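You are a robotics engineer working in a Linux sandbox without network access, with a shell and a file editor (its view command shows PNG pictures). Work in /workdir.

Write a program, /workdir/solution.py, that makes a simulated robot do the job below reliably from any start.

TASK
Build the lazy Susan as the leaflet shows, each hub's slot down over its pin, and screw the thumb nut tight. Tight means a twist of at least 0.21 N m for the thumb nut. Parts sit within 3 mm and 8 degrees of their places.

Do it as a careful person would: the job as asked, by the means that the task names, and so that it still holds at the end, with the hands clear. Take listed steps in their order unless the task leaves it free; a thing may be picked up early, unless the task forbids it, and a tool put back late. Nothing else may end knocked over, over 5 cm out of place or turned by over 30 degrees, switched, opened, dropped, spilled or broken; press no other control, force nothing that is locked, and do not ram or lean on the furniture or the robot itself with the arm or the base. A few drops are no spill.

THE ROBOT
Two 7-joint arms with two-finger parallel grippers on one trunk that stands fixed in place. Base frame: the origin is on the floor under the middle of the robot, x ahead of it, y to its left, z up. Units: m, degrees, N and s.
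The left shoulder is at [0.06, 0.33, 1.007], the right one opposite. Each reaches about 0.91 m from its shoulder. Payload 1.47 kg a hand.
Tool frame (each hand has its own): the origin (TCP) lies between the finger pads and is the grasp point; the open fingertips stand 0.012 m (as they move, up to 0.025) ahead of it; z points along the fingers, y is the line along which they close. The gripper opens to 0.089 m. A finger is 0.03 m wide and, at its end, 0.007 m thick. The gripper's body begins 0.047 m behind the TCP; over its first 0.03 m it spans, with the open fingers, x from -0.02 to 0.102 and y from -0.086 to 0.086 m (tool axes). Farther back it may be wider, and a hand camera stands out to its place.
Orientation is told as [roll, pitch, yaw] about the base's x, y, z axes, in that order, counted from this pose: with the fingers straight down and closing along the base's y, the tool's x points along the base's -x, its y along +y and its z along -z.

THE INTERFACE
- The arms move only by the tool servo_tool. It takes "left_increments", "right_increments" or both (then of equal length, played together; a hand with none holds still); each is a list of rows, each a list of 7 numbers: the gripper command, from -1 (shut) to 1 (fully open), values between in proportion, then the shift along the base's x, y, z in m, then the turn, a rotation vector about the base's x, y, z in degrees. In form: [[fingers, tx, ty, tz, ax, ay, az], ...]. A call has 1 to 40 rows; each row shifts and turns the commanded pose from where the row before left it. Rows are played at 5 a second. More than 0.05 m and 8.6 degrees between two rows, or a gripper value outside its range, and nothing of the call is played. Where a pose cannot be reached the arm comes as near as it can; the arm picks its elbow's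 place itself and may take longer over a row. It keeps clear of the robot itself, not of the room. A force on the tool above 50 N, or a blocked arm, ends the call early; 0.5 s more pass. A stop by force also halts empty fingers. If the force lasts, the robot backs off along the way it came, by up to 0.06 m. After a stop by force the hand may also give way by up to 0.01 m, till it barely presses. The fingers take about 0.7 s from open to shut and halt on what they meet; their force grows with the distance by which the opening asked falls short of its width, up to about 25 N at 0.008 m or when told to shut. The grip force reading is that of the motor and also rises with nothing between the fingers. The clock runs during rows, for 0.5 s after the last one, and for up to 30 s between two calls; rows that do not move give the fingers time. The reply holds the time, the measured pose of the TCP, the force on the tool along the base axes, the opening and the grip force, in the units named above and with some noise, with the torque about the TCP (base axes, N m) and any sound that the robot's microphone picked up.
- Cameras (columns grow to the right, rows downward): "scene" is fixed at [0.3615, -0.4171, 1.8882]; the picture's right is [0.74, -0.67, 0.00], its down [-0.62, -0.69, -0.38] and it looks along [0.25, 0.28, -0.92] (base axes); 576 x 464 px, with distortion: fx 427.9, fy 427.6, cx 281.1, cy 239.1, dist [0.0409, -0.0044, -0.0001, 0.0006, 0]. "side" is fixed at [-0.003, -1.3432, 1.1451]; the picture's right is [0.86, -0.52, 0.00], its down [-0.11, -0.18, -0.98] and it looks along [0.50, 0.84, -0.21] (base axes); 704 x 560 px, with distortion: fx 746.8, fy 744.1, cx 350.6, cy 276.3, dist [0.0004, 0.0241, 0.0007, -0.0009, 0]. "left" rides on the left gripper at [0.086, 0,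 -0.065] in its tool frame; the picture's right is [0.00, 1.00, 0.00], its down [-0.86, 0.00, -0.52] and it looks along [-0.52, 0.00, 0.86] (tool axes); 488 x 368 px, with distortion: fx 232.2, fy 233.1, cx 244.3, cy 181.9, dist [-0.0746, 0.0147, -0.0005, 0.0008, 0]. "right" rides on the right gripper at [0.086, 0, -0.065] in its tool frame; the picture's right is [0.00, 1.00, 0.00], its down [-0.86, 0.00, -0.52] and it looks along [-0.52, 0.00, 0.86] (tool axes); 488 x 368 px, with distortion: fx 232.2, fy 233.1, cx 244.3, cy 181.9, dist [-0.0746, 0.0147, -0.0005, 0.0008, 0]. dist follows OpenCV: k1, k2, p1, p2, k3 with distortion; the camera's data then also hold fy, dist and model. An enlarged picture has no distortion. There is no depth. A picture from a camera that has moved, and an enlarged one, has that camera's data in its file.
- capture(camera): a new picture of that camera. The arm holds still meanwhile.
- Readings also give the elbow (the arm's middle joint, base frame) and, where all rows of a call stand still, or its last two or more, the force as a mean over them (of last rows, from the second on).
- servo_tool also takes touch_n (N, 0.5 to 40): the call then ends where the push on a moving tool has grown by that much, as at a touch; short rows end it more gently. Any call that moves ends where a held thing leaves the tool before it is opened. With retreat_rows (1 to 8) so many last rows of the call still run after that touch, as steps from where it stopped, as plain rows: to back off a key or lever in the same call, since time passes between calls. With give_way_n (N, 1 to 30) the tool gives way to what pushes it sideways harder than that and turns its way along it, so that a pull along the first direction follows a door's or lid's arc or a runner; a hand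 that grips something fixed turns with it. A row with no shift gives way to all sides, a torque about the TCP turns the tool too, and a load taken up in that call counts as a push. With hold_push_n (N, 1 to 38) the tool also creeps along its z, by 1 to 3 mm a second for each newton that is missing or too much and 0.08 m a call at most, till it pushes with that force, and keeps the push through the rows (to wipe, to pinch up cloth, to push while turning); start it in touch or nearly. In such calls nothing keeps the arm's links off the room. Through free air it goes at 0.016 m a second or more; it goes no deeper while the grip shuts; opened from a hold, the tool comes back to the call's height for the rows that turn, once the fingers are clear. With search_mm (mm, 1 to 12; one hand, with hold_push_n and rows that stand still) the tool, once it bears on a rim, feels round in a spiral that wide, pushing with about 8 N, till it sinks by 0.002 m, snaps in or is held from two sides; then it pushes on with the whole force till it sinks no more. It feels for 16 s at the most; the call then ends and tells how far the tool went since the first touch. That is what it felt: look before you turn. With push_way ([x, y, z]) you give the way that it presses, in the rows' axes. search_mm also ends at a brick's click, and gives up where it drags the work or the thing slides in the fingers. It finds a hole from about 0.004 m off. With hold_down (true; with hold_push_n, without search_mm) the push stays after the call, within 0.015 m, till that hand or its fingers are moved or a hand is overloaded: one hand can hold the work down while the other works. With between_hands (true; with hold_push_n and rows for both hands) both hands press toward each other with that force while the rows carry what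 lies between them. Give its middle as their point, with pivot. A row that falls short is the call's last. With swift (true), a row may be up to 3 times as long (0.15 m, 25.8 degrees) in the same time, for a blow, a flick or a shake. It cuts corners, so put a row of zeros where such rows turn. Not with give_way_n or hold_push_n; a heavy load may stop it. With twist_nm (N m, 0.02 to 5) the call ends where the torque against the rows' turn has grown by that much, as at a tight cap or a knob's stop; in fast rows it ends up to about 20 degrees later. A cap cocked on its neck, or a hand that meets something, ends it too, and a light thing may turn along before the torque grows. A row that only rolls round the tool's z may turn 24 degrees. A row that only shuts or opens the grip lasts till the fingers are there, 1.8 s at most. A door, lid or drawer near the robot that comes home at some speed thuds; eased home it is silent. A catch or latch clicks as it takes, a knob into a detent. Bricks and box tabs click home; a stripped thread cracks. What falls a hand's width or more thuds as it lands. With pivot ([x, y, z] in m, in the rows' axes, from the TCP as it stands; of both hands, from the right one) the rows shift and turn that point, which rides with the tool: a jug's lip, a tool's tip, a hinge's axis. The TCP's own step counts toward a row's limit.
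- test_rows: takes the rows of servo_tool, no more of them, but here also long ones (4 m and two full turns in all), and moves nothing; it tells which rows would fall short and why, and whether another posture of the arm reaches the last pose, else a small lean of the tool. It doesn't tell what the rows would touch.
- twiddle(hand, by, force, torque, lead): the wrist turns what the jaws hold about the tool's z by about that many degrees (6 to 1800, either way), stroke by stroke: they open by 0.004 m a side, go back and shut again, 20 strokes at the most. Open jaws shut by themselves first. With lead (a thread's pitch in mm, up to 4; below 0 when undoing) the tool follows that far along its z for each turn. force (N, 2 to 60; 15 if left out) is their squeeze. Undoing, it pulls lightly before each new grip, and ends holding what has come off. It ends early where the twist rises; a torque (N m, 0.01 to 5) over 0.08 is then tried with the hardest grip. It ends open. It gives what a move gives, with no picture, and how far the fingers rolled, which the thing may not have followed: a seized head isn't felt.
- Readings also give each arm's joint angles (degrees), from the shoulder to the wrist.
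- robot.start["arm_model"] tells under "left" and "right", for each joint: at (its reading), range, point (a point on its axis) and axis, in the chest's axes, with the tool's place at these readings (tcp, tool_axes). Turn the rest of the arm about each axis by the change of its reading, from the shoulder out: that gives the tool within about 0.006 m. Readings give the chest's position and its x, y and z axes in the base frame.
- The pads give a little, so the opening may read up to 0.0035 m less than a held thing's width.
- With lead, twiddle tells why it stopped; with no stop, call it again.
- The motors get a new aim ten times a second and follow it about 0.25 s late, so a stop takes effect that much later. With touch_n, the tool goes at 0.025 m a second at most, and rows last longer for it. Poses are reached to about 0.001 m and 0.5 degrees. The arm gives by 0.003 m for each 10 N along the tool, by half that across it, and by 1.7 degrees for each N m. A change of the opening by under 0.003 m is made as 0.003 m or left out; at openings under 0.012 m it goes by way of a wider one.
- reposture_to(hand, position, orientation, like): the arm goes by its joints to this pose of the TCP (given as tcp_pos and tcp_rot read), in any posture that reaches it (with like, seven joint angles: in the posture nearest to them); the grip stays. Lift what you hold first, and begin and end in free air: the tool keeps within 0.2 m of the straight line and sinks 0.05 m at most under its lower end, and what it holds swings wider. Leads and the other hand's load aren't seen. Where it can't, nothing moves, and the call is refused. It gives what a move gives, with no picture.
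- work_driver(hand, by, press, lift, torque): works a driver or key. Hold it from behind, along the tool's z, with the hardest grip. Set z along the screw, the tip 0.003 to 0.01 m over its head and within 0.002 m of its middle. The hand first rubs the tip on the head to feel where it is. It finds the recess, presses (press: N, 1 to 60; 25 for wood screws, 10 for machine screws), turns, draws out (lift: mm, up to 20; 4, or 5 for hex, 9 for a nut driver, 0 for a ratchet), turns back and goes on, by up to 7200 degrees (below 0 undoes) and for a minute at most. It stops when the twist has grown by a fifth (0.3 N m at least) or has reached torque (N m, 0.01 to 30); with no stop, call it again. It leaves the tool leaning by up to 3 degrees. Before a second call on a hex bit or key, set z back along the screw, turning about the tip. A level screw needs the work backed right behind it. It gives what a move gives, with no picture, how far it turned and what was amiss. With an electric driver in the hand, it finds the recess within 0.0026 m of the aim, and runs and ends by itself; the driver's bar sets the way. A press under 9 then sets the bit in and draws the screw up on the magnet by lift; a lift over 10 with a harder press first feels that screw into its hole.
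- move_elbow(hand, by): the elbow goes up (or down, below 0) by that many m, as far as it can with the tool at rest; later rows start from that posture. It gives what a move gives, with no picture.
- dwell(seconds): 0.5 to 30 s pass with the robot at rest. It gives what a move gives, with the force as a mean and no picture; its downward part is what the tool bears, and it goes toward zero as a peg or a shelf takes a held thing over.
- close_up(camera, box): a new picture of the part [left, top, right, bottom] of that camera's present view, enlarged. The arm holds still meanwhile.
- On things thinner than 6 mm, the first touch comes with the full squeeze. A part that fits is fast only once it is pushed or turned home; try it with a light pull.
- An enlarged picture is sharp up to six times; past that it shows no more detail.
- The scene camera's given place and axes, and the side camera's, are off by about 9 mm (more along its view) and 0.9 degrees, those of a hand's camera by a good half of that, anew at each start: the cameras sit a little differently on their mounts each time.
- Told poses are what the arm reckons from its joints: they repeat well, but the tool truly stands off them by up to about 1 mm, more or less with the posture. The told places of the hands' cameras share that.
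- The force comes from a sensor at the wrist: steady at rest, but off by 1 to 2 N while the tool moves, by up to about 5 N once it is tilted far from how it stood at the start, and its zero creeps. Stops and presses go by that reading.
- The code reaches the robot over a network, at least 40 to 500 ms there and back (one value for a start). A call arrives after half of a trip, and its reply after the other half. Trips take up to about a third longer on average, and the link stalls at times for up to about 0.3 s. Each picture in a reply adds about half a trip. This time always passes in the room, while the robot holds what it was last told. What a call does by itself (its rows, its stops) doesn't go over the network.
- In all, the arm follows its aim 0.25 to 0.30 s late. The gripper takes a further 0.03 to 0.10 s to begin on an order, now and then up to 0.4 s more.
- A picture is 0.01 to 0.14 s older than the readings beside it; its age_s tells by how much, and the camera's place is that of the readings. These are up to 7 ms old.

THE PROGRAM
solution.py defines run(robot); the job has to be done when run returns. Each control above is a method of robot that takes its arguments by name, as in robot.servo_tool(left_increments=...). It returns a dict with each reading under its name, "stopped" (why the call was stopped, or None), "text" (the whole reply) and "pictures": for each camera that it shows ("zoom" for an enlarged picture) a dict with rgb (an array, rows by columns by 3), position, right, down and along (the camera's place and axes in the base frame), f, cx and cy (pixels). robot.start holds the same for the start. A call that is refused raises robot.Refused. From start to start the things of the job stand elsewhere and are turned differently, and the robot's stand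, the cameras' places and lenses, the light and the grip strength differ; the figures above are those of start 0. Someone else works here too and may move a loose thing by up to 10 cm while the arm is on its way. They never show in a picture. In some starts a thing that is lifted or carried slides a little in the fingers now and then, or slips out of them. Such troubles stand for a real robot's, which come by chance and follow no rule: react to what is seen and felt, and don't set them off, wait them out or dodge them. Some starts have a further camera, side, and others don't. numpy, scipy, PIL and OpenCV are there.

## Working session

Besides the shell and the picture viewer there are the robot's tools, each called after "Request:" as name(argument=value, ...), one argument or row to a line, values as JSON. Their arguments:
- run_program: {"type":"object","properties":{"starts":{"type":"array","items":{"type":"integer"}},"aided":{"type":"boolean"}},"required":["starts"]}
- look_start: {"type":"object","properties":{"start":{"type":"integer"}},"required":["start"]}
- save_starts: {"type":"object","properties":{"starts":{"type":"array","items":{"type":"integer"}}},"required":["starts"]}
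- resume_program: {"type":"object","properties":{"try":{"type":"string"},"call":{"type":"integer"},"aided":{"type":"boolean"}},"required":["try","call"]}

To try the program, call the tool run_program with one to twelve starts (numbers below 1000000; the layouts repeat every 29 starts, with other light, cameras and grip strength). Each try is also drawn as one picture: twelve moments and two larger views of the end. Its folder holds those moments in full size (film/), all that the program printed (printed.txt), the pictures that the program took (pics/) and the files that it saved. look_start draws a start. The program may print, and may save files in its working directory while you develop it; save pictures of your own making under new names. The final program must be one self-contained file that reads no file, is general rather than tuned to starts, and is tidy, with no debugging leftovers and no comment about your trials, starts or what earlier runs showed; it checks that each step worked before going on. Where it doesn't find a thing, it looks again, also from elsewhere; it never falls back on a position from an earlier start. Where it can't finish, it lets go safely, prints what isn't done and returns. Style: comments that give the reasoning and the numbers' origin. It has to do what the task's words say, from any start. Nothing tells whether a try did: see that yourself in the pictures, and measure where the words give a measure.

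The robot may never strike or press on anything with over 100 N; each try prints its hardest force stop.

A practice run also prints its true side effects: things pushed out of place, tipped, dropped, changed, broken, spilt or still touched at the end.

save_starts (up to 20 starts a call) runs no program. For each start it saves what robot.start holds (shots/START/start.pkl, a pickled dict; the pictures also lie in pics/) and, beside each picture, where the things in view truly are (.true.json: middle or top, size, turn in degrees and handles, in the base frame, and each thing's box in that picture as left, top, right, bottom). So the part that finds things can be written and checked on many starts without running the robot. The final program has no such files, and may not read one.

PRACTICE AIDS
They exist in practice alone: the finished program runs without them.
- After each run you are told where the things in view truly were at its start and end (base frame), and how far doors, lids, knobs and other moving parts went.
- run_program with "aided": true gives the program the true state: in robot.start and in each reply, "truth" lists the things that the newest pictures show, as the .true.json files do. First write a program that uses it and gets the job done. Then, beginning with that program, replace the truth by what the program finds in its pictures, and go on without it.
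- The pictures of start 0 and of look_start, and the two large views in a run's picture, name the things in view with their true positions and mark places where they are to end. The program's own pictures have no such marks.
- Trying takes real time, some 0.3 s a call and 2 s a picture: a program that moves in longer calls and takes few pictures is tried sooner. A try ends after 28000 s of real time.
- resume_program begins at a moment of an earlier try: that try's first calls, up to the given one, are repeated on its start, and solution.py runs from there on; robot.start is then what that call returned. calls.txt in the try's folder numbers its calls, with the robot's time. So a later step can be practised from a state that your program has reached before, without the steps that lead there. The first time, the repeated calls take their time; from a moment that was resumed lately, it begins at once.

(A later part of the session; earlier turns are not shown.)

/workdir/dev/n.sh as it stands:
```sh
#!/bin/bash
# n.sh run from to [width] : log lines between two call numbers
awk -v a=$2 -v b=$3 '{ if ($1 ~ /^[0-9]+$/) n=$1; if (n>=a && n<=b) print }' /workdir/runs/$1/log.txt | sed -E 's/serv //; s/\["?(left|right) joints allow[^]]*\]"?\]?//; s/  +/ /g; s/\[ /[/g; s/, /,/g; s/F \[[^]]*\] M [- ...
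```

```bash
cd /workdir; sed -n 330,850p src/50_job.py
```

```text
    # ------------------------------------------------------------ the pole

    def fetch_pole(self):
        """Take the pole by its middle from above, with the camera towards its stud."""
        hand, thing = self.choose("pole")
        thing = self.confirm(hand, thing)
        # Tang and stud look much alike from above, so both ways round are fitted in full.
        view = hand.look(thing.place, 0.125)
        middle, yaw, scores = max((locate_lying_pole(view, thing.place, thing.yaw + end, 0.012) for end in (0, 180)),
                                  key=lambda fit: fit[2][1:].sum())
        if scores.min() < 0.3:
            raise Mishap("the pole's ends are not to be told")
        axes = lying_axes(np.radians(yaw)) @ POLE_GRIP
        hand.order = 0.034
        hand.shift(0.08 * UP)
        hand.reposture(middle + 0.15 * UP, axes, (20, 30, 0, 100, 0, 50, wrap(WRIST_LEVEL - yaw)))
        hand.go(middle - 0.05 * axes[:, 2], axes, POLE_IN_TOOL)
        middle, yaw, scores = locate_lying_pole(hand.look(), middle, yaw, 0.005)
        if scores[:2].min() < 0.3:
            raise Mishap("the pole is not where it was seen")
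        lying = lying_axes(np.radians(yaw))
        axes = lying @ POLE_GRIP
        hand.go(middle - 0.03 * axes[:, 2], axes, POLE_IN_TOOL)
        if hand.feel(middle, 4, POLE_IN_TOOL, 0.005) > 0.003:
            hand.shift(-0.05 * axes[:, 2])
            raise Mishap("the fingers met something beside the pole")
        self.take(hand, thing, middle - POLE_LENGTH / 2 * lying[:, 2], lying, 2 * POLE_R, 0.03)
        self.bench.rests.append(Block(middle, yaw, (0.09, 0.016), 0, TABLE, POLE_ON_REST + 0.002))
        return hand, yaw

    def stand_pole(self):
        """The right hand holds the pole over the socket, and the left one looks at both from two sides."""
        if self.attempts:
            self.find_base()
        if self.misplacement(self.bench.socket) > 0:
            self.slide_base_back()
        (hand, yaw), bench = self.fetch_pole(), self.bench
        # The stud is first swung to the left while the pole lies level, the way that the wrist has room for.
        turn, grip = 80 - WRIST_LEVEL - wrap(yaw - WRIST_LEVEL), yawed(bench.yaw) @ POLE_GRIP
        way = [(hand.tcp + 0.17 * UP, yawed(share * turn) @ hand.axes) for share in (0, 0.5, 1)]
        way.append((bench.socket + [-0.06, 0, 0.2] - grip @ POLE_IN_TOOL, grip))
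        way += [(bench.socket + (TANG_LENGTH + height) * UP - grip @ hand.load.place, grip) for height in (0.09, 0.015)]
        for pose in way:
            self.way_back.append(hand.pose)
            hand.go(*pose)
        stations = [((-0.118, 0.02, 0.018), -28), ((-0.038, 0.125, 0.028), -42)]
        self.left.order = FULL_OPENING
        for _ in range(4):
            views = []
            for offset, towards in stations:
                self.travel(self.left, bench.socket + offset, tool(towards, 64))
                views.append(self.left.look(bench.socket + 0.025 * UP, 0.042))
            stations.reverse()
            shoulder, axes, socket, yaw, share = locate_tang(views, *hand.held(), bench.socket, bench.yaw)
            if share < 0.5:
                raise Mishap("the tang and the socket are not to be seen")
            # The left camera tells how they lie to each other; the hands' own reckonings differ by up to 2 mm.
            hand.saw_held(shoulder, axes)
            bench.socket, bench.yaw = socket, yaw
            tip = hand.load.place - TANG_LENGTH * hand.load.axes[:, 2]
            hand.aim(socket + 0.003 * UP, yawed(yaw) @ hand.load.axes.T, tip)
            if hand.feel(socket - (TANG_LENGTH + 0.003) * UP, 5, tip, 0.002) < 0.006:
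                break
            hand.go(socket + 0.008 * UP, None, tip)
        else:
            raise Mishap("the tang does not enter the socket")
        hand.release(0.03)
        bench.top = socket + POLE_LENGTH * UP
        bench.stack.append(drum(ORIGIN, 0.012, TABLE, bench.top[2] + STUD_LENGTH))
        self.wanted.remove("pole")
        # The pole stands, whatever follows. An arm that stays wound up is righted when it is next parked.
        with suppress(Mishap):
            hand.shift(-0.05 * hand.axes[:, 2])
            hand.shift(np.array([-0.05, -0.1, 0.03]))
            hand.reposture(np.array([0.58, socket[1] - 0.2, 0.9]), tool(8), ELBOW_UP)

    # ------------------------------------------------------------ pins

    def fetch_pin(self, hand, thing):
        """Take a pin just behind its middle, which on its rest is between the two cradles."""
        thing = self.confirm(hand, thing)
        views = [hand.look(thing.place, 0.04)]
        self.overlook(hand, thing.place, wrap(azimuth(hand.axes[:, 2]) - hand.facing(thing.place) + 40, 80))
        views.append(hand.look(thing.place, 0.04))
        outward = hand.facing(thing.place) + wrap(thing.yaw - hand.facing(thing.place), 180)
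        middle, axes, share = locate_lying_pin(views, thing.place, outward)
        if share < 0.5:
            raise Mishap("the pin is not where it was seen")
        # In these axes x runs along the pin and z up.
        along = axes @ pin_axes(0, 0).T
        on_floor = middle[2] - self.bench.floor_under(middle) < 0.008
        point = low_corner(2 * PIN_R) + tool(0).T @ [0.003, 0, 0.0045]
        rolls = [0] if on_floor else range(-18, 19, 6)
        options = [(along @ about(heading(0), roll) @ tool(0), point, 3 * abs(roll)) for roll in rolls]
        hand.order = 0.017
        grip, _, room = self.roomiest(thing, hand.order, middle, options)
        if room < 0 or self.is_awkward(thing) or not hand.reaches(middle - grip @ point, grip):
            self.lay_in_the_open(hand, thing, middle, along)
            raise Mishap("the pin lay awkwardly")
        self.awkward = middle
        above = unit(np.cross(grip[:, 1], axes[:, 2]))
        self.travel(hand, middle + 0.02 * above, grip, point)
        middle, seen, share = relocate_pin(hand.look(middle, 0.035), middle, axes)
        if share < 0.5:
            raise Mishap("the pin is not where it was seen")
        hand.aim(middle + 0.012 * above, seen @ axes.T @ grip, point)
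        # Beside a pin that lies flat, the pads meet the floor 1.5 mm early.
        if hand.feel(middle, 3, point, 0.002) > 0.002 + 0.0015 * on_floor:
            hand.shift(0.02 * above)
            raise Mishap("the fingers met something beside the pin")
        self.take(hand, thing, middle, seen, 2 * PIN_R, 0.014)
        if not on_floor:
            self.bench.rests.append(block_of(thing))

    def watch_hole(self, hand, hole):
        """Bring a hand's camera to where it sees a hole from the side, past the other hand."""
        offset, towards = ((-0.038, 0.135, 0.018), -50) if hand is self.left else ((-0.078, -0.085, 0.014), 45)
        hand.order = FULL_OPENING
        self.travel(hand, hole + offset, tool(towards, 62))

    def start_pin(self, height):
        """Stick a pin 12 mm into its hole, which is as far as it stands out of the fingers."""
        if self.attempts and not self.bench.has_shelf:
            self.find_base()
        hand, thing = self.choose("pin")
        self.fetch_pin(hand, thing)
        helper, hole, yaw = self.other(hand), self.bench.socket + height * UP, self.bench.yaw
        # The left arm points along the hole only with its hand rolled to the side.
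        grip = about(heading(yaw), -50 if hand is self.left else 0) @ tool(yaw)
        tip = hand.load.place + PIN_HALF * hand.load.axes[:, 2]
        self.travel(hand, hole - (POLE_R + 0.015) * heading(yaw), grip, tip)
        self.watch_hole(helper, hole)
        for _ in range(8):
            views = [h.look((hole + hand.at(tip)) / 2, 0.035) for h in (hand, helper)]
            hole, _, middle, axes, share = locate_pin_at_hole(*views, hole, yaw, *hand.held())
            if share < 0.5:
                raise Mishap("the pin and its hole are not to be seen")
            hand.saw_held(middle, axes)
            tip = hand.load.place + PIN_HALF * hand.load.axes[:, 2]
            mouth = hole - POLE_R * heading(yaw)
            near = np.linalg.norm(hand.at(tip) - mouth) < 0.007
            hand.aim(mouth - 0.004 * heading(yaw), swing(axes[:, 2], heading(yaw)) @ hand.axes, tip)
            if near:
                self.pin_depth = 0.011
                if hand.feel(mouth + 0.012 * heading(yaw), 4, tip, 0.002) < 0.004:
                    break
                self.pin_depth = None
                hand.go(mouth - 0.005 * heading(yaw), None, tip)
        else:
            raise Mishap("the pin does not enter its hole")
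        hand.release(0.012)
        hand.shift(-0.04 * heading(yaw))

    def see_pin_in_hole(self, hole, tail):
        """Both cameras look at a pin that sticks in its hole, if need be a second time from higher up; once it
        is through, the left one alone sees both its ends. Returns the hole's middle, the pin's middle and axes."""
        yaw = self.bench.yaw
        for lift in (0, 0.015):
            self.watch_hole(self.left, hole + lift * UP)
            self.right.order = 0.05
            self.travel(self.right, hole + lift * UP - 0.075 * heading(yaw), tool(yaw), tail)
            lookers = [self.left] if self.pin_depth > PIN_THROUGH else [self.right, self.left]
            views = [hand.look(hole + (self.pin_depth - 0.0345) * heading(yaw), 0.04) for hand in lookers]
            for depth in (self.pin_depth, 0.011, 0.021, 0.032, 0.042):
                *found, share = locate_pin_in_hole(views, hole, yaw, depth)
                if share >= 0.5:
                    return found
        self.pin_depth, self.lost_at = None, hole
        raise Mishap("the pin is not to be seen in its hole")

    def centre_pin(self, hole):
        """The right hand takes the pin by its tail, levels it and slides it till it stands out equally."""
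        hand, yaw = self.right, self.bench.yaw
        if self.left.astray:
            self.park(self.left)
        # The tail goes 9.5 mm between the pads, so high up that their upper corners stay off the pole.
        tail = np.array([0.006, 0, fingertip(2 * PIN_R)]) - 0.0095 * tool(0).T @ heading(0)
        for tolerance in (0.001, 0.001, 0.0013, 0.0018, 0.0022):
            seen, middle, axes = self.see_pin_in_hole(hole, tail)
            out = (middle - seen) @ heading(yaw)
            if abs(out) < tolerance:
                self.pin_depth, self.pin_yaw = None, azimuth(axes[:, 2])
                return
            if self.pin_depth <= PIN_THROUGH:   # then the right hand's own camera has seen it
                hole = seen
            # Shutting swings the pin square to the pads.
            hanging = pin_axes(np.radians(yaw), np.arcsin(axes[2, 2]))
            middle = at_height(hole + out * heading(yaw), hole[2] + middle[2] - seen[2])
            end, grip = middle - PIN_HALF * hanging[:, 2], swing(heading(yaw), hanging[:, 2]) @ tool(yaw)
            hand.order = 0.02
            hand.go(end - 0.006 * heading(yaw), grip, tail)
            hand.aim(end, grip, tail)
            hand.grasp("pin", middle, hanging, 2 * PIN_R)
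            hand.aim(at_height(middle, hole[2] - 0.0002), tool(yaw), hand.load.place)
            short = hand.feel(hole, 4, hand.load.place, 0.002)
            self.pin_depth = PIN_HALF + POLE_R + np.sign(out) * short
            hand.release(0.012)
            hand.shift(-0.02 * heading(yaw))
        raise Mishap("the pin does not slide home")

    def fit_pin(self, height):
        if self.pin_depth is None:
            self.start_pin(height)
        self.centre_pin(self.bench.socket + height * UP)
        self.wanted.remove("pin")

    # ------------------------------------------------------------ parts that go over the pole

    def see_top(self, hand, bare):
        """The pole leans in its socket as the last touch left it, by up to 8 mm at its top."""
        top, share = locate_pole_top(hand.look(self.bench.top + 0.008 * UP, 0.04), self.bench.top, bare)
        if share < 0.55:
            raise Mishap("the pole's top is not where it was seen")
        self.bench.top = at_height(top, self.bench.top[2])

    def hover(self, hand, towards, point):
        """Go to where the camera sees the pole's top past a held part. The wrist is nearly straight up there,
        and a hand that arrives from the side may twist it round, which costs 10 cm of reach. So the hand
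        arrives pointing away from its shoulder, by way of its home if need be, and only then turns."""
        def pose(towards):
            return self.bench.top + (STUD_LENGTH + 0.014) * UP - 0.07 * heading(towards) - tool(towards) @ point, tool(towards)

        straight = pose(hand.facing(self.bench.top))
        way = self.bench.route(hand, straight)
        joints = hand.arm.follow(hand.joints, [p for a, b in zip([hand.pose] + way, way) for p in line(a, b)])
        if joints is None or abs(joints[6]) > 55:
            self.travel(hand, hand.home, hand.home_axes)
            hand.lift_elbow()
        # With the upper arm nearly upright as well, the tool wanders by a centimetre, which does no harm here.
        self.travel(hand, *straight, within=0.015)
        if not hand.is_at(*pose(towards), within=0.015):
            hand.go(*pose(towards), within=0.015)

    def bring_over(self, hand, towards):
        """Hold the part upright 5 mm over the stud's tip."""
        kind = hand.load.kind
        self.hover(hand, towards, hand.load.place)
        view = hand.look(hand.held()[0] + ROUND[kind].height * UP, 0.04)
        foot, axes, share = locate_held(view, kind, *hand.held())
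        if share < 0.55:
            raise Mishap(f"the {kind} has shifted too far in the fingers")
        hand.saw_held(foot, axes)
        if kind != "shelf":
            self.see_top(hand, bare=kind != "nut")
        upright = swing(hand.held()[1][:, 2], UP) @ hand.axes
        hand.go(self.bench.top + (STUD_LENGTH + 0.012) * UP, upright, hand.load.place)
        hand.aim(self.bench.top + (STUD_LENGTH + 0.005) * UP, upright, hand.load.place)

    def on_axis(self, z):
        """The point of the leaning pole's axis at a height."""
        socket, top = self.bench.socket, self.bench.top
        return socket + (top - socket) * (z - socket[2]) / (top[2] - socket[2])

    def leave(self, hand):
        hand.shift(0.03 * UP - 0.06 * heading(azimuth(hand.axes[:, 2])))

    def lower(self, hand, seat):
        """Lead the held part down till it bears on something. Tells whether the pole is in its bore."""
        kind, top = hand.load.kind, self.bench.top[2]
        rim = top + STUD_LENGTH * (kind == "plate")
        for _ in range(4):
            entering = hand.held()[0][2] > top - 0.015
            if not entering or hand.feel(self.on_axis(max(seat - 0.004, top - 0.02)), 4, hand.load.place) < 0.004:
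                if hand.held()[0][2] > seat + 0.004:
                    hand.feel(self.on_axis(seat - 0.004), 6, hand.load.place, 0.005)
            z = hand.held()[0][2]
            if z > rim - 0.004:
                return False
            # A part may have slid some mm in the pads unseen, and a hub may ride on its pin.
            if z < seat + (0.015 if kind == "hub" else 0.008):
                break
            # It has tipped in the pads and jams; a pull would draw the pole out of its socket. Rocked by
            # twice its play, it turns in the pads till it lies against one side, whichever way it was.
            play = min(np.degrees(0.001 / min(rim - z, ROUND[kind].height)), 8)
            middle = hand.load.place + min(rim - z, ROUND[kind].height) / 2 * hand.load.axes[:, 2]
            for tip in (2 * play, -play):
                hand.go(hand.at(middle), about(hand.axes[:, 1], tip) @ hand.axes, middle)
            hand.saw_held(hand.at(middle) - (hand.at(middle)[2] - z) * UP, swing(hand.held()[1][:, 2], UP) @ hand.held()[1])
        return True

    def put_on(self, kind, seat):
        """Fetch a part, lead it down the pole to its seat (a height) and let go."""
        if self.attempts and not self.bench.has_shelf:
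            self.find_base()
        hand, thing = self.choose(kind)
        towards = hand.facing(self.bench.socket)
        if kind == "shelf":
            # A shelf hides the pole from the camera above it, so the look comes first.
            hand.order = 0.05
            self.hover(hand, towards, low_corner(0.05))
            self.see_top(hand, bare=True)
        self.fetch_round(hand, thing)
        if kind == "hub":
            towards += wrap(self.pin_yaw - azimuth(tool(towards) @ hand.load.axes[:, 0]), 180)
        self.lead_down(hand, seat, towards)

    def lead_down(self, hand, seat, towards):
        for _ in range(3):
            self.bring_over(hand, towards)
            if self.lower(hand, seat):
                self.on_pole = True
                return hand.release()
            self.lift_off(hand)
        raise Mishap(f"the {hand.load.kind} does not go over the pole")

    def lift_off(self, hand):
        self.on_pole = False
        hand.go(self.on_axis(self.bench.top[2] + STUD_LENGTH + 0.014), None, hand.load.place, 0.015)

    def feel_foot(self, hand, kind, seat):
        """How far over its seat a part on the pole is: the fingers straddle the pole, 2.5 mm from it,
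        and come down on the part's top. That holds however it lay in the fingers."""
        part, point = ROUND[kind], low_corner(0.024)
        top = seat + part.height
        if hand.order < 2 * part.radius:
            hand.set_fingers(2 * part.radius + 0.016)
        hand.go(self.on_axis(max(top + 0.012, hand.at(point)[2] + part.height)), None, point)
        hand.set_fingers(0.024)
        hand.feel(self.on_axis(top - 0.006), 3, point, 0.005)
        return hand.at(point)[2] - top

    def reseat(self, hand, kind, seat, over):
        """Take a part again that has come to rest too high: on the pole's top, or a hub on its pin."""
        part = ROUND[kind]
        hand.set_fingers(2 * part.radius + 0.016)
        hand.go(self.on_axis(seat + over + part.height / 2), None, low_corner(2 * part.radius), 0.01)
        hand.grasp(kind, self.on_axis(seat + over), np.eye(3), 2 * part.radius)
        if seat + over > self.bench.top[2] - 0.004:
            self.lift_off(hand)
            return self.lead_down(hand, seat, azimuth(hand.axes[:, 2]))
        for turn in (7, -14, 21, -28, 35, -42) if kind == "hub" else (0,):
            hand.go(self.on_axis(seat + over + 0.002), yawed(turn) @ hand.axes, hand.load.place)
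            if hand.feel(self.on_axis(seat - 0.004), 6, hand.load.place, 0.002) < 0.007:
                break
        hand.release()

    def slide_on(self, kind, seat):
        if not self.on_pole:
            self.put_on(kind, seat)
        # Felt to 2 mm. A hub that rides on its pin stands 6 mm too high at least, and no part is thinner than 8 mm.
        hand, slack = self.worker, 0.0035
        reckoned = seat + hand.height_error
        over = self.feel_foot(hand, kind, reckoned)
        if over > slack:
            self.reseat(hand, kind, reckoned, over)
            over = self.feel_foot(hand, kind, reckoned)
        if over > slack:
            hand.shift(0.005 * UP)
            raise Mishap(f"the {kind} stands {1000 * over:.0f} mm over its seat")
        self.leave(hand)
        if over < -slack:
            self.on_pole = False
            raise Mishap(f"the {kind} is not on the pole")
        radius, height = (TRAY_R, TRAY_HEIGHT) if kind == "shelf" else (ROUND[kind].radius, ROUND[kind].height)
        self.bench.stack.append(drum(ORIGIN, radius, seat, seat + height))
        self.wanted.remove(kind)

    # ------------------------------------------------------------ the thumb nut

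    def turn_about(self, hand, place, point, start, end, pitch, settle):
        steps = np.linspace(start, end, int(abs(end - start) / 5) + 2)[1:]
        hand.play([(place - tool(a, pitch) @ point, tool(a, pitch)) for a in steps], settle)

    def stroke_range(self, hand, place, point, pitch, most):
        """The azimuths between which the hand can swing about the nut with its elbow bent by 80 degrees.
        With less, the joints race for each degree of swing, and the hand strays from its arc."""
        middle, ends = hand.facing(place), []
        for way in (1, -1):
            joints, end = ELBOW_UP, middle
            for towards in middle + way * np.arange(0, most + 1, 2.5):
                joints = hand.arm.solve(place - tool(towards, pitch) @ point, tool(towards, pitch), joints)
                if joints is None or joints[3] < 80:
                    break
                end = towards
            ends.append(end)
        return ends

    def start_nut(self):
        """Set the nut on the stud and give it its first turn in the same grip, so that the thread takes it."""
        hand, thing = self.choose("nut")
        self.fetch_round(hand, thing)
        start, end = self.stroke_range(hand, self.bench.top + STUD_LENGTH * UP, hand.load.place, 60, 25)
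        self.bring_over(hand, start)
        tip = self.bench.top + STUD_LENGTH * UP
        if not 0.002 < hand.feel(tip - 0.007 * UP, 2, hand.load.place, 0.001) < 0.012:
            hand.shift(0.02 * UP)
            raise Mishap("the nut does not meet the stud")
        # With the wrist nearly straight, the elbow swings twice as far as the hand. Done fast, that
        # jolts the pole, and the pins slide in their holes.
        foot, turned = hand.held()[0] - 0.0008 * UP, yawed(end - start) @ hand.axes
        hand.play(line(hand.pose, (foot - turned @ hand.load.place, turned), hand.load.place, turn=1.5))
        self.on_pole, self.nut_turns = True, 0.0
        hand.release()

    def tighten_nut(self):
        """Stroke by stroke, with the fingers nearly level so that the nut lies well between the pads."""
        hand, pitch = self.right, 82
        if self.bench.over_pole(self.worker.at(low_corner(0))):
            self.leave(self.worker)
        self.park(self.left)
        if hand.astray:
            self.park(hand)
        foot = self.bench.top + (STUD_LENGTH - 0.001) * UP
        point = np.array([-0.015, 0, 0.012]) - tool(0, pitch).T @ (0.008 * UP)
        start, end = self.stroke_range(hand, foot, point, pitch, 45)
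        room = 0.03     # between the nut and the open fingers as they swing back
        hand.order = 2 * ROUND["nut"].radius + room
        self.travel(hand, foot - 0.04 * heading(start), tool(start, pitch), point)
        hand.go(foot, None, point, 0.01)
        seated, twists = self.bench.top[2] + ROUND["plate"].height, []
        while self.nut_turns < 12:
            place = at_height(foot, max(foot[2] - PITCH * self.nut_turns, seated))
            self.turn_about(hand, place, point, azimuth(hand.axes[:, 2]), start, pitch, 3)
            if np.linalg.norm(hand.at(point) - place) > 0.003:
                hand.go(place, None, point, 0.01)
            idle = hand.moment[2]
            try:
                hand.grasp("nut", place, np.eye(3), 2 * ROUND["nut"].radius)
            except Mishap:
                # Missed twice running, it has fallen off, unless the thread already holds it.
                self.on_pole, self.lost_at = self.nut_turns > 1.5 or not self.nut_missed, foot
                self.nut_missed = True
                self.leave(hand)
                raise
            self.nut_missed = False
            # The twist rises within 5 degrees and is read well only at rest: short steps for the last turn.
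            stops = np.linspace(start, end, 2 if self.nut_turns < 5.4 else round((start - end) / 13) + 1)
            for a, b in zip(stops, stops[1:]):
                # A dip of 1 mm presses with some 5 N. A pull would unload the base, which then turns along.
                self.turn_about(hand, hand.at(point) - 0.001 * (a == start) * UP, point, a, b, pitch, 4)
                if hand.moment[2] - idle > TIGHT + 0.09:
                    break
            self.nut_turns += (start - b) / 360
            # The sensor's zero changes with the posture, so the twist is what goes when the fingers open.
            loaded = hand.moment[2]
            hand.release(room)
            twists.append(loaded - hand.moment[2])
            # It is read to 0.02 N m. Weak fingers slip early; then the mean of three strokes has to do.
            if twists[-1] > TIGHT + 0.06 or sum(twists[-3:]) / 3 > TIGHT + 0.015:
                self.leave(hand)
                # The stud stands 8.8 mm out of the plate, which is 7 turns less the thread's lead-in.
                if self.nut_turns < 4.5:
                    raise Unfinished("the thumb nut binds before it is down")
                print(f"The thumb nut took {twists[-1]:.2f} N m.")
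                return
        raise Unfinished("the thumb nut does not come tight")

    def fit_nut(self):
        if not self.on_pole:
            self.start_nut()
        self.tighten_nut()

    # ------------------------------------------------------------ the whole

    def steps(self):
        yield "look over the table", self.survey
        for hand in (self.right, self.left):
            yield f"check the {hand.side} camera", partial(self.calibrate, hand)
        yield "stand the pole in the base", self.stand_pole
        for tier, height in zip(("lower", "upper"), HOLE_HEIGHTS):
            yield f"fit the {tier} pin", partial(self.fit_pin, height)
            seat = SOCKET_TOP + height - HUB_DROP
            for kind in ("hub", "ring", "shelf", "collar"):
                yield f"fit the {tier} {kind}", partial(self.slide_on, kind, seat)
                seat += ROUND[kind].height
        yield "fit the pivot plate", partial(self.slide_on, "plate", SOCKET_TOP + POLE_LENGTH)
        yield "screw the thumb nut tight", self.fit_nut

    def empty_hands(self):
        """What is on the pole or in it already is let go there; anything else is put back."""
        for hand in self.hands:
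            if not hand.load:
                continue
            place, _ = hand.held()
            if self.pin_depth or self.bench.over_pole(place) and place[2] < self.bench.top[2] + STUD_LENGTH:
                self.on_pole = True
                hand.release()
            else:
                self.put_back(hand)

    def attempt(self, name, step):
        self.on_pole = False
        for self.attempts in range(10):
            try:
                self.empty_hands()
                return step()
            except (Mishap, self.refused, ValueError) as mishap:    # the last from a fit that breaks down
                print(f"{name}: {mishap}")
                if isinstance(mishap, Slipped):
                    self.lost_at, self.on_pole = mishap.place, self.bench.over_pole(mishap.place)
        raise Unfinished("ten attempts failed")

    def withdraw(self):
        """End with the hands empty and clear. A load that cannot be put back is set down where it is."""
        with suppress(Mishap):
            self.empty_hands()
        for hand in self.hands:
            if hand.load:
                hand.feel(at_height(hand.tcp, TABLE), 3, step=0.005)
                hand.release()
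                self.leave(hand)
            self.park(hand)


def run(robot):
    job = Job(robot)
    steps = list(job.steps())
    try:
        while steps:
            job.attempt(*steps[0])
            steps.pop(0)
        print("The lazy Susan is built.")
    except Exception as trouble:    # whatever it is, the hands still have to let go
        print(f"Stopped: {trouble}. Not done: {', '.join(name for name, _ in steps)}.")
    try:
        job.withdraw()
    except (Mishap, robot.Refused) as trouble:
        print(f"The hands are not parked: {trouble}")
```

```bash
cd /workdir; cat runs/070_start172/printed.txt | head -30; dev/n.sh 070_start172 40 110 170
```

```text
[148 t243] fit the lower pin: the pin does not enter its hole
[244 t378] fit the lower pin: the pin does not enter its hole
[333 t504] fit the lower pin: the pin does not enter its hole
[423 t629] fit the lower pin: the pin does not enter its hole
[495 t740] fit the lower pin: the pin is not to be seen in its hole
[509 t779] fit the lower pin: the pin is not where it was seen
[523 t820] fit the lower pin: the pin is not where it was seen
[540 t866] fit the lower pin: the pin is not where it was seen
[631 t1053] fit the lower pin: the pin and its hole are not to be seen
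[746 t1274] fit the lower pin: the right arm does not reach [ 0.79 -0.07  0.83]
[746 t1274] Stopped: ten attempts failed. Not done: fit the lower pin, fit the lower hub, fit the lower ring, fit the lower shelf, fit the lower collar, fit the upper pin, fit the upper hub, fit the upper ring, fit the upper shelf, fit the upper collar, fit the pivot plate, screw the thumb nut tight.
calls 755 time 1295 cpu 233
40 t76 r 4 [0.5021 -0.1546 0.9147] az21 o 0.034 [6 6 17 163 2 -49 -3] 
41 t80 repo r 0 [0.576 -0.1294 0.9091] az176 o 0.034 [17 37 1 73 8 90 110] 
42 t82 r 5 [0.6017 -0.131 0.8218] az177 o 0.034 [17 48 0 70 7 83 109] 
 ~ locate_lying_pole V43 -> ([0.5763 -0.1301 0.759 ] 266.006 [0.8385 0.6706 0.3509])
44 t84 r 3 [0.5938 -0.1314 0.8046] az176 o 0.034 [17 47 0 74 8 80 108] 
45 t87 r 9 [0.5832 -0.1309 0.7759] az176 o 0.034 [16 47 3 78 6 75 109] touch 
46 t89 r 3 [0.5834 -0.1309 0.776 ] az176 o 0.0188 [16 47 3 78 6 75 109] 
47 t91 r 5 [0.5832 -0.131 0.8063] az176 o 0.0188 [16 44 2 78 6 78 109] 
48 t93 r 7 [0.5835 -0.1308 0.9759] az176 o 0.0188 [16 39 2 59 7 103 112] 
49 t97 r 13 [0.5835 -0.1308 0.9758] az-98 o 0.0188 [20 29 11 77 -22 89 41] 
50 t100 r 13 [0.5832 -0.1308 0.9766] az-11 o 0.0188 [7 5 18 116 -21 43 -42] 
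51 t104 r 14 [0.7131 -0.1276 0.9809] az75 o 0.0188 [-29 46 37 92 79 63 -132] 
52 t106 r 4 [0.7726 -0.1274 1.0085] az75 o 0.0188 [-22 53 35 74 74 63 -121] 
53 t107 r 4 [0.7726 -0.1273 0.9349] az75 o 0.0188 [-22 61 34 72 74 63 -127] 
54 t111 l 13 [0.6596 -0.09 0.7994] az-28 o 0.0888 [42 57 -3 100 15 -40 -3] 
 ~ moved 1.8 in 2
57 t115 l 6 [0.7386 0.0163 0.8112] az-42 o 0.0888 [6 60 12 91 -41 -34 12] 
58 t116 l 2 [0.7386 0.0165 0.8109] az-42 o 0.0888 [6 60 12 91 -41 -34 12] 
 ~ moved 2.1 in 2
 ~ locate_tang (V56 V60) -> ([0.7781 -0.1106 0.8218] R[0.3 -0.2 14.3] [0.7776 -0.1094 0.7816] 6.949 0.693)
61 t120 r 4 [0.7705 -0.1248 0.9222] az68 o 0.0188 [-24 58 37 81 82 55 -136] 
62 t121 r 3 [0.7703 -0.1252 0.9228] az68 o 0.0188 [-24 57 36 81 82 54 -135] 
63 t123 r 3 [0.7702 -0.1241 0.9231] az68 o 0.0188 [-24 57 37 81 82 54 -136] 
64 t127 r 18 [0.7704 -0.1247 0.8945] az68 o 0.0188 [-23 61 36 80 82 55 -138] touch ['stop 18 (right hand): the force on the tool changed by as much as was asked; the comm
65 t129 r 3 [0.7704 -0.1247 0.8945] az68 o 0.0488 [-23 61 36 80 82 55 -138] 
66 t130 r 4 [0.7511 -0.1702 0.8945] az68 o 0.0488 [-29 58 35 85 81 59 -139] 
67 t132 r 5 [0.7007 -0.2703 0.9244] az68 o 0.0488 [-42 48 33 96 77 69 -138] 
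68 t136 repo r 0 [0.5798 -0.3091 0.8999] az8 o 0.0488 [-7 15 4 153 -12 -48 2] 
== fit the lower pin
69 t139 r 6 [0.5499 -0.4404 0.8902] az-13 o 0.0488 [-10 15 -3 157 0 -52 1] 
70 t141 l 6 [0.6292 0.0945 0.8364] az-22 o 0.0205 [24 36 -1 131 0 -48 1] 
 ~ moved 1.8 in 2
 ~ map 72 pin(0.710,0.059;0.84) shelf(0.773,0.240;0.69)
74 t150 l 8 [0.6699 0.1354 0.8361] az-63 o 0.0205 [-8 56 5 84 -98 -50 49] 
 ~ moved 2.2 in 2
 ~ locate_lying_pin (V73 V76) -> ([0.71 0.0589 0.7572] R[-4.8 89.9 4.8] 0.926)
77 t154 l 11 [0.6925 0.0586 0.7995] az6 o 0.0172 [56 59 -20 95 72 -32 -23] 
78 t156 l 2 [0.6926 0.0588 0.7995] az6 o 0.0172 [56 59 -20 95 72 -32 -23] 
 ~ moved 1.8 in 2
81 t158 l 3 [0.6928 0.0569 0.7909] az7 o 0.0172 [56 61 -21 92 76 -31 -25] 
82 t160 l 3 [0.694 0.0573 0.7902] az7 o 0.0172 [56 61 -21 91 77 -31 -26] 
83 t163 l 9 [0.694 0.0569 0.7775] az7 o 0.0172 [56 63 -20 90 75 -31 -24] touch 
84 t164 l 3 [0.694 0.0568 0.7777] az7 o 0.0059 [56 63 -20 90 75 -31 -24] 
85 t166 l 4 [0.6941 0.0565 0.7907] az7 o 0.0059 [56 61 -21 91 77 -31 -26] 
86 t169 l 9 [0.7093 -0.1019 0.8308] az-16 o 0.0059 [43 67 3 76 43 -42 26] 
87 t170 l 3 [0.7097 -0.1018 0.8143] az-17 o 0.0059 [43 69 3 75 41 -42 28] 
88 t174 r 10 [0.7003 -0.1943 0.8153] az45 o 0.0888 [-17 54 12 99 -75 -41 26] 
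 ~ moved 1.9 in 2
 ~ locate_pin_at_hole V90 -> ([0.7787 -0.1097 0.8018] 6.794 [0.7288 -0.1167 0.801 ] R[-43.9 80.5 -33.5] 0.836)
92 t177 l 4 [0.7216 -0.099 0.8155] az-17 o 0.0059 [42 70 3 73 39 -41 28] 
93 t178 l 2 [0.7215 -0.0991 0.8155] az-17 o 0.0059 [42 70 3 73 39 -41 28] 
94 t180 l 3 [0.7224 -0.1013 0.8138] az-17 o 0.0059 [42 71 2 72 41 -40 27] 
95 t181 l 3 [0.7231 -0.0998 0.8153] az-17 o 0.0059 [42 70 3 73 40 -40 28] 
 ~ moved 1.9 in 2
 ~ locate_pin_at_hole V97 -> ([0.7787 -0.1097 0.8017] 7.032 [0.7419 -0.1148 0.8015] R[-43.6 80.9 -33.9] 0.857)
99 t184 l 3 [0.7218 -0.0993 0.8153] az-17 o 0.0059 [42 70 2 73 41 -41 27] 
100 t186 l 3 [0.7223 -0.1011 0.8151] az-17 o 0.0059 [42 71 2 72 41 -40 27] 
101 t188 l 11 [0.7276 -0.1012 0.8152] az-17 o 0.0059 [42 71 2 70 42 -39 26] touch ['stop 5 (left hand): the force on the tool changed by as much as was asked; the command
102 t189 l 3 [0.7215 -0.1005 0.8144] az-17 o 0.0059 [42 71 2 72 41 -41 27] 
 ~ moved 2.2 in 2
```

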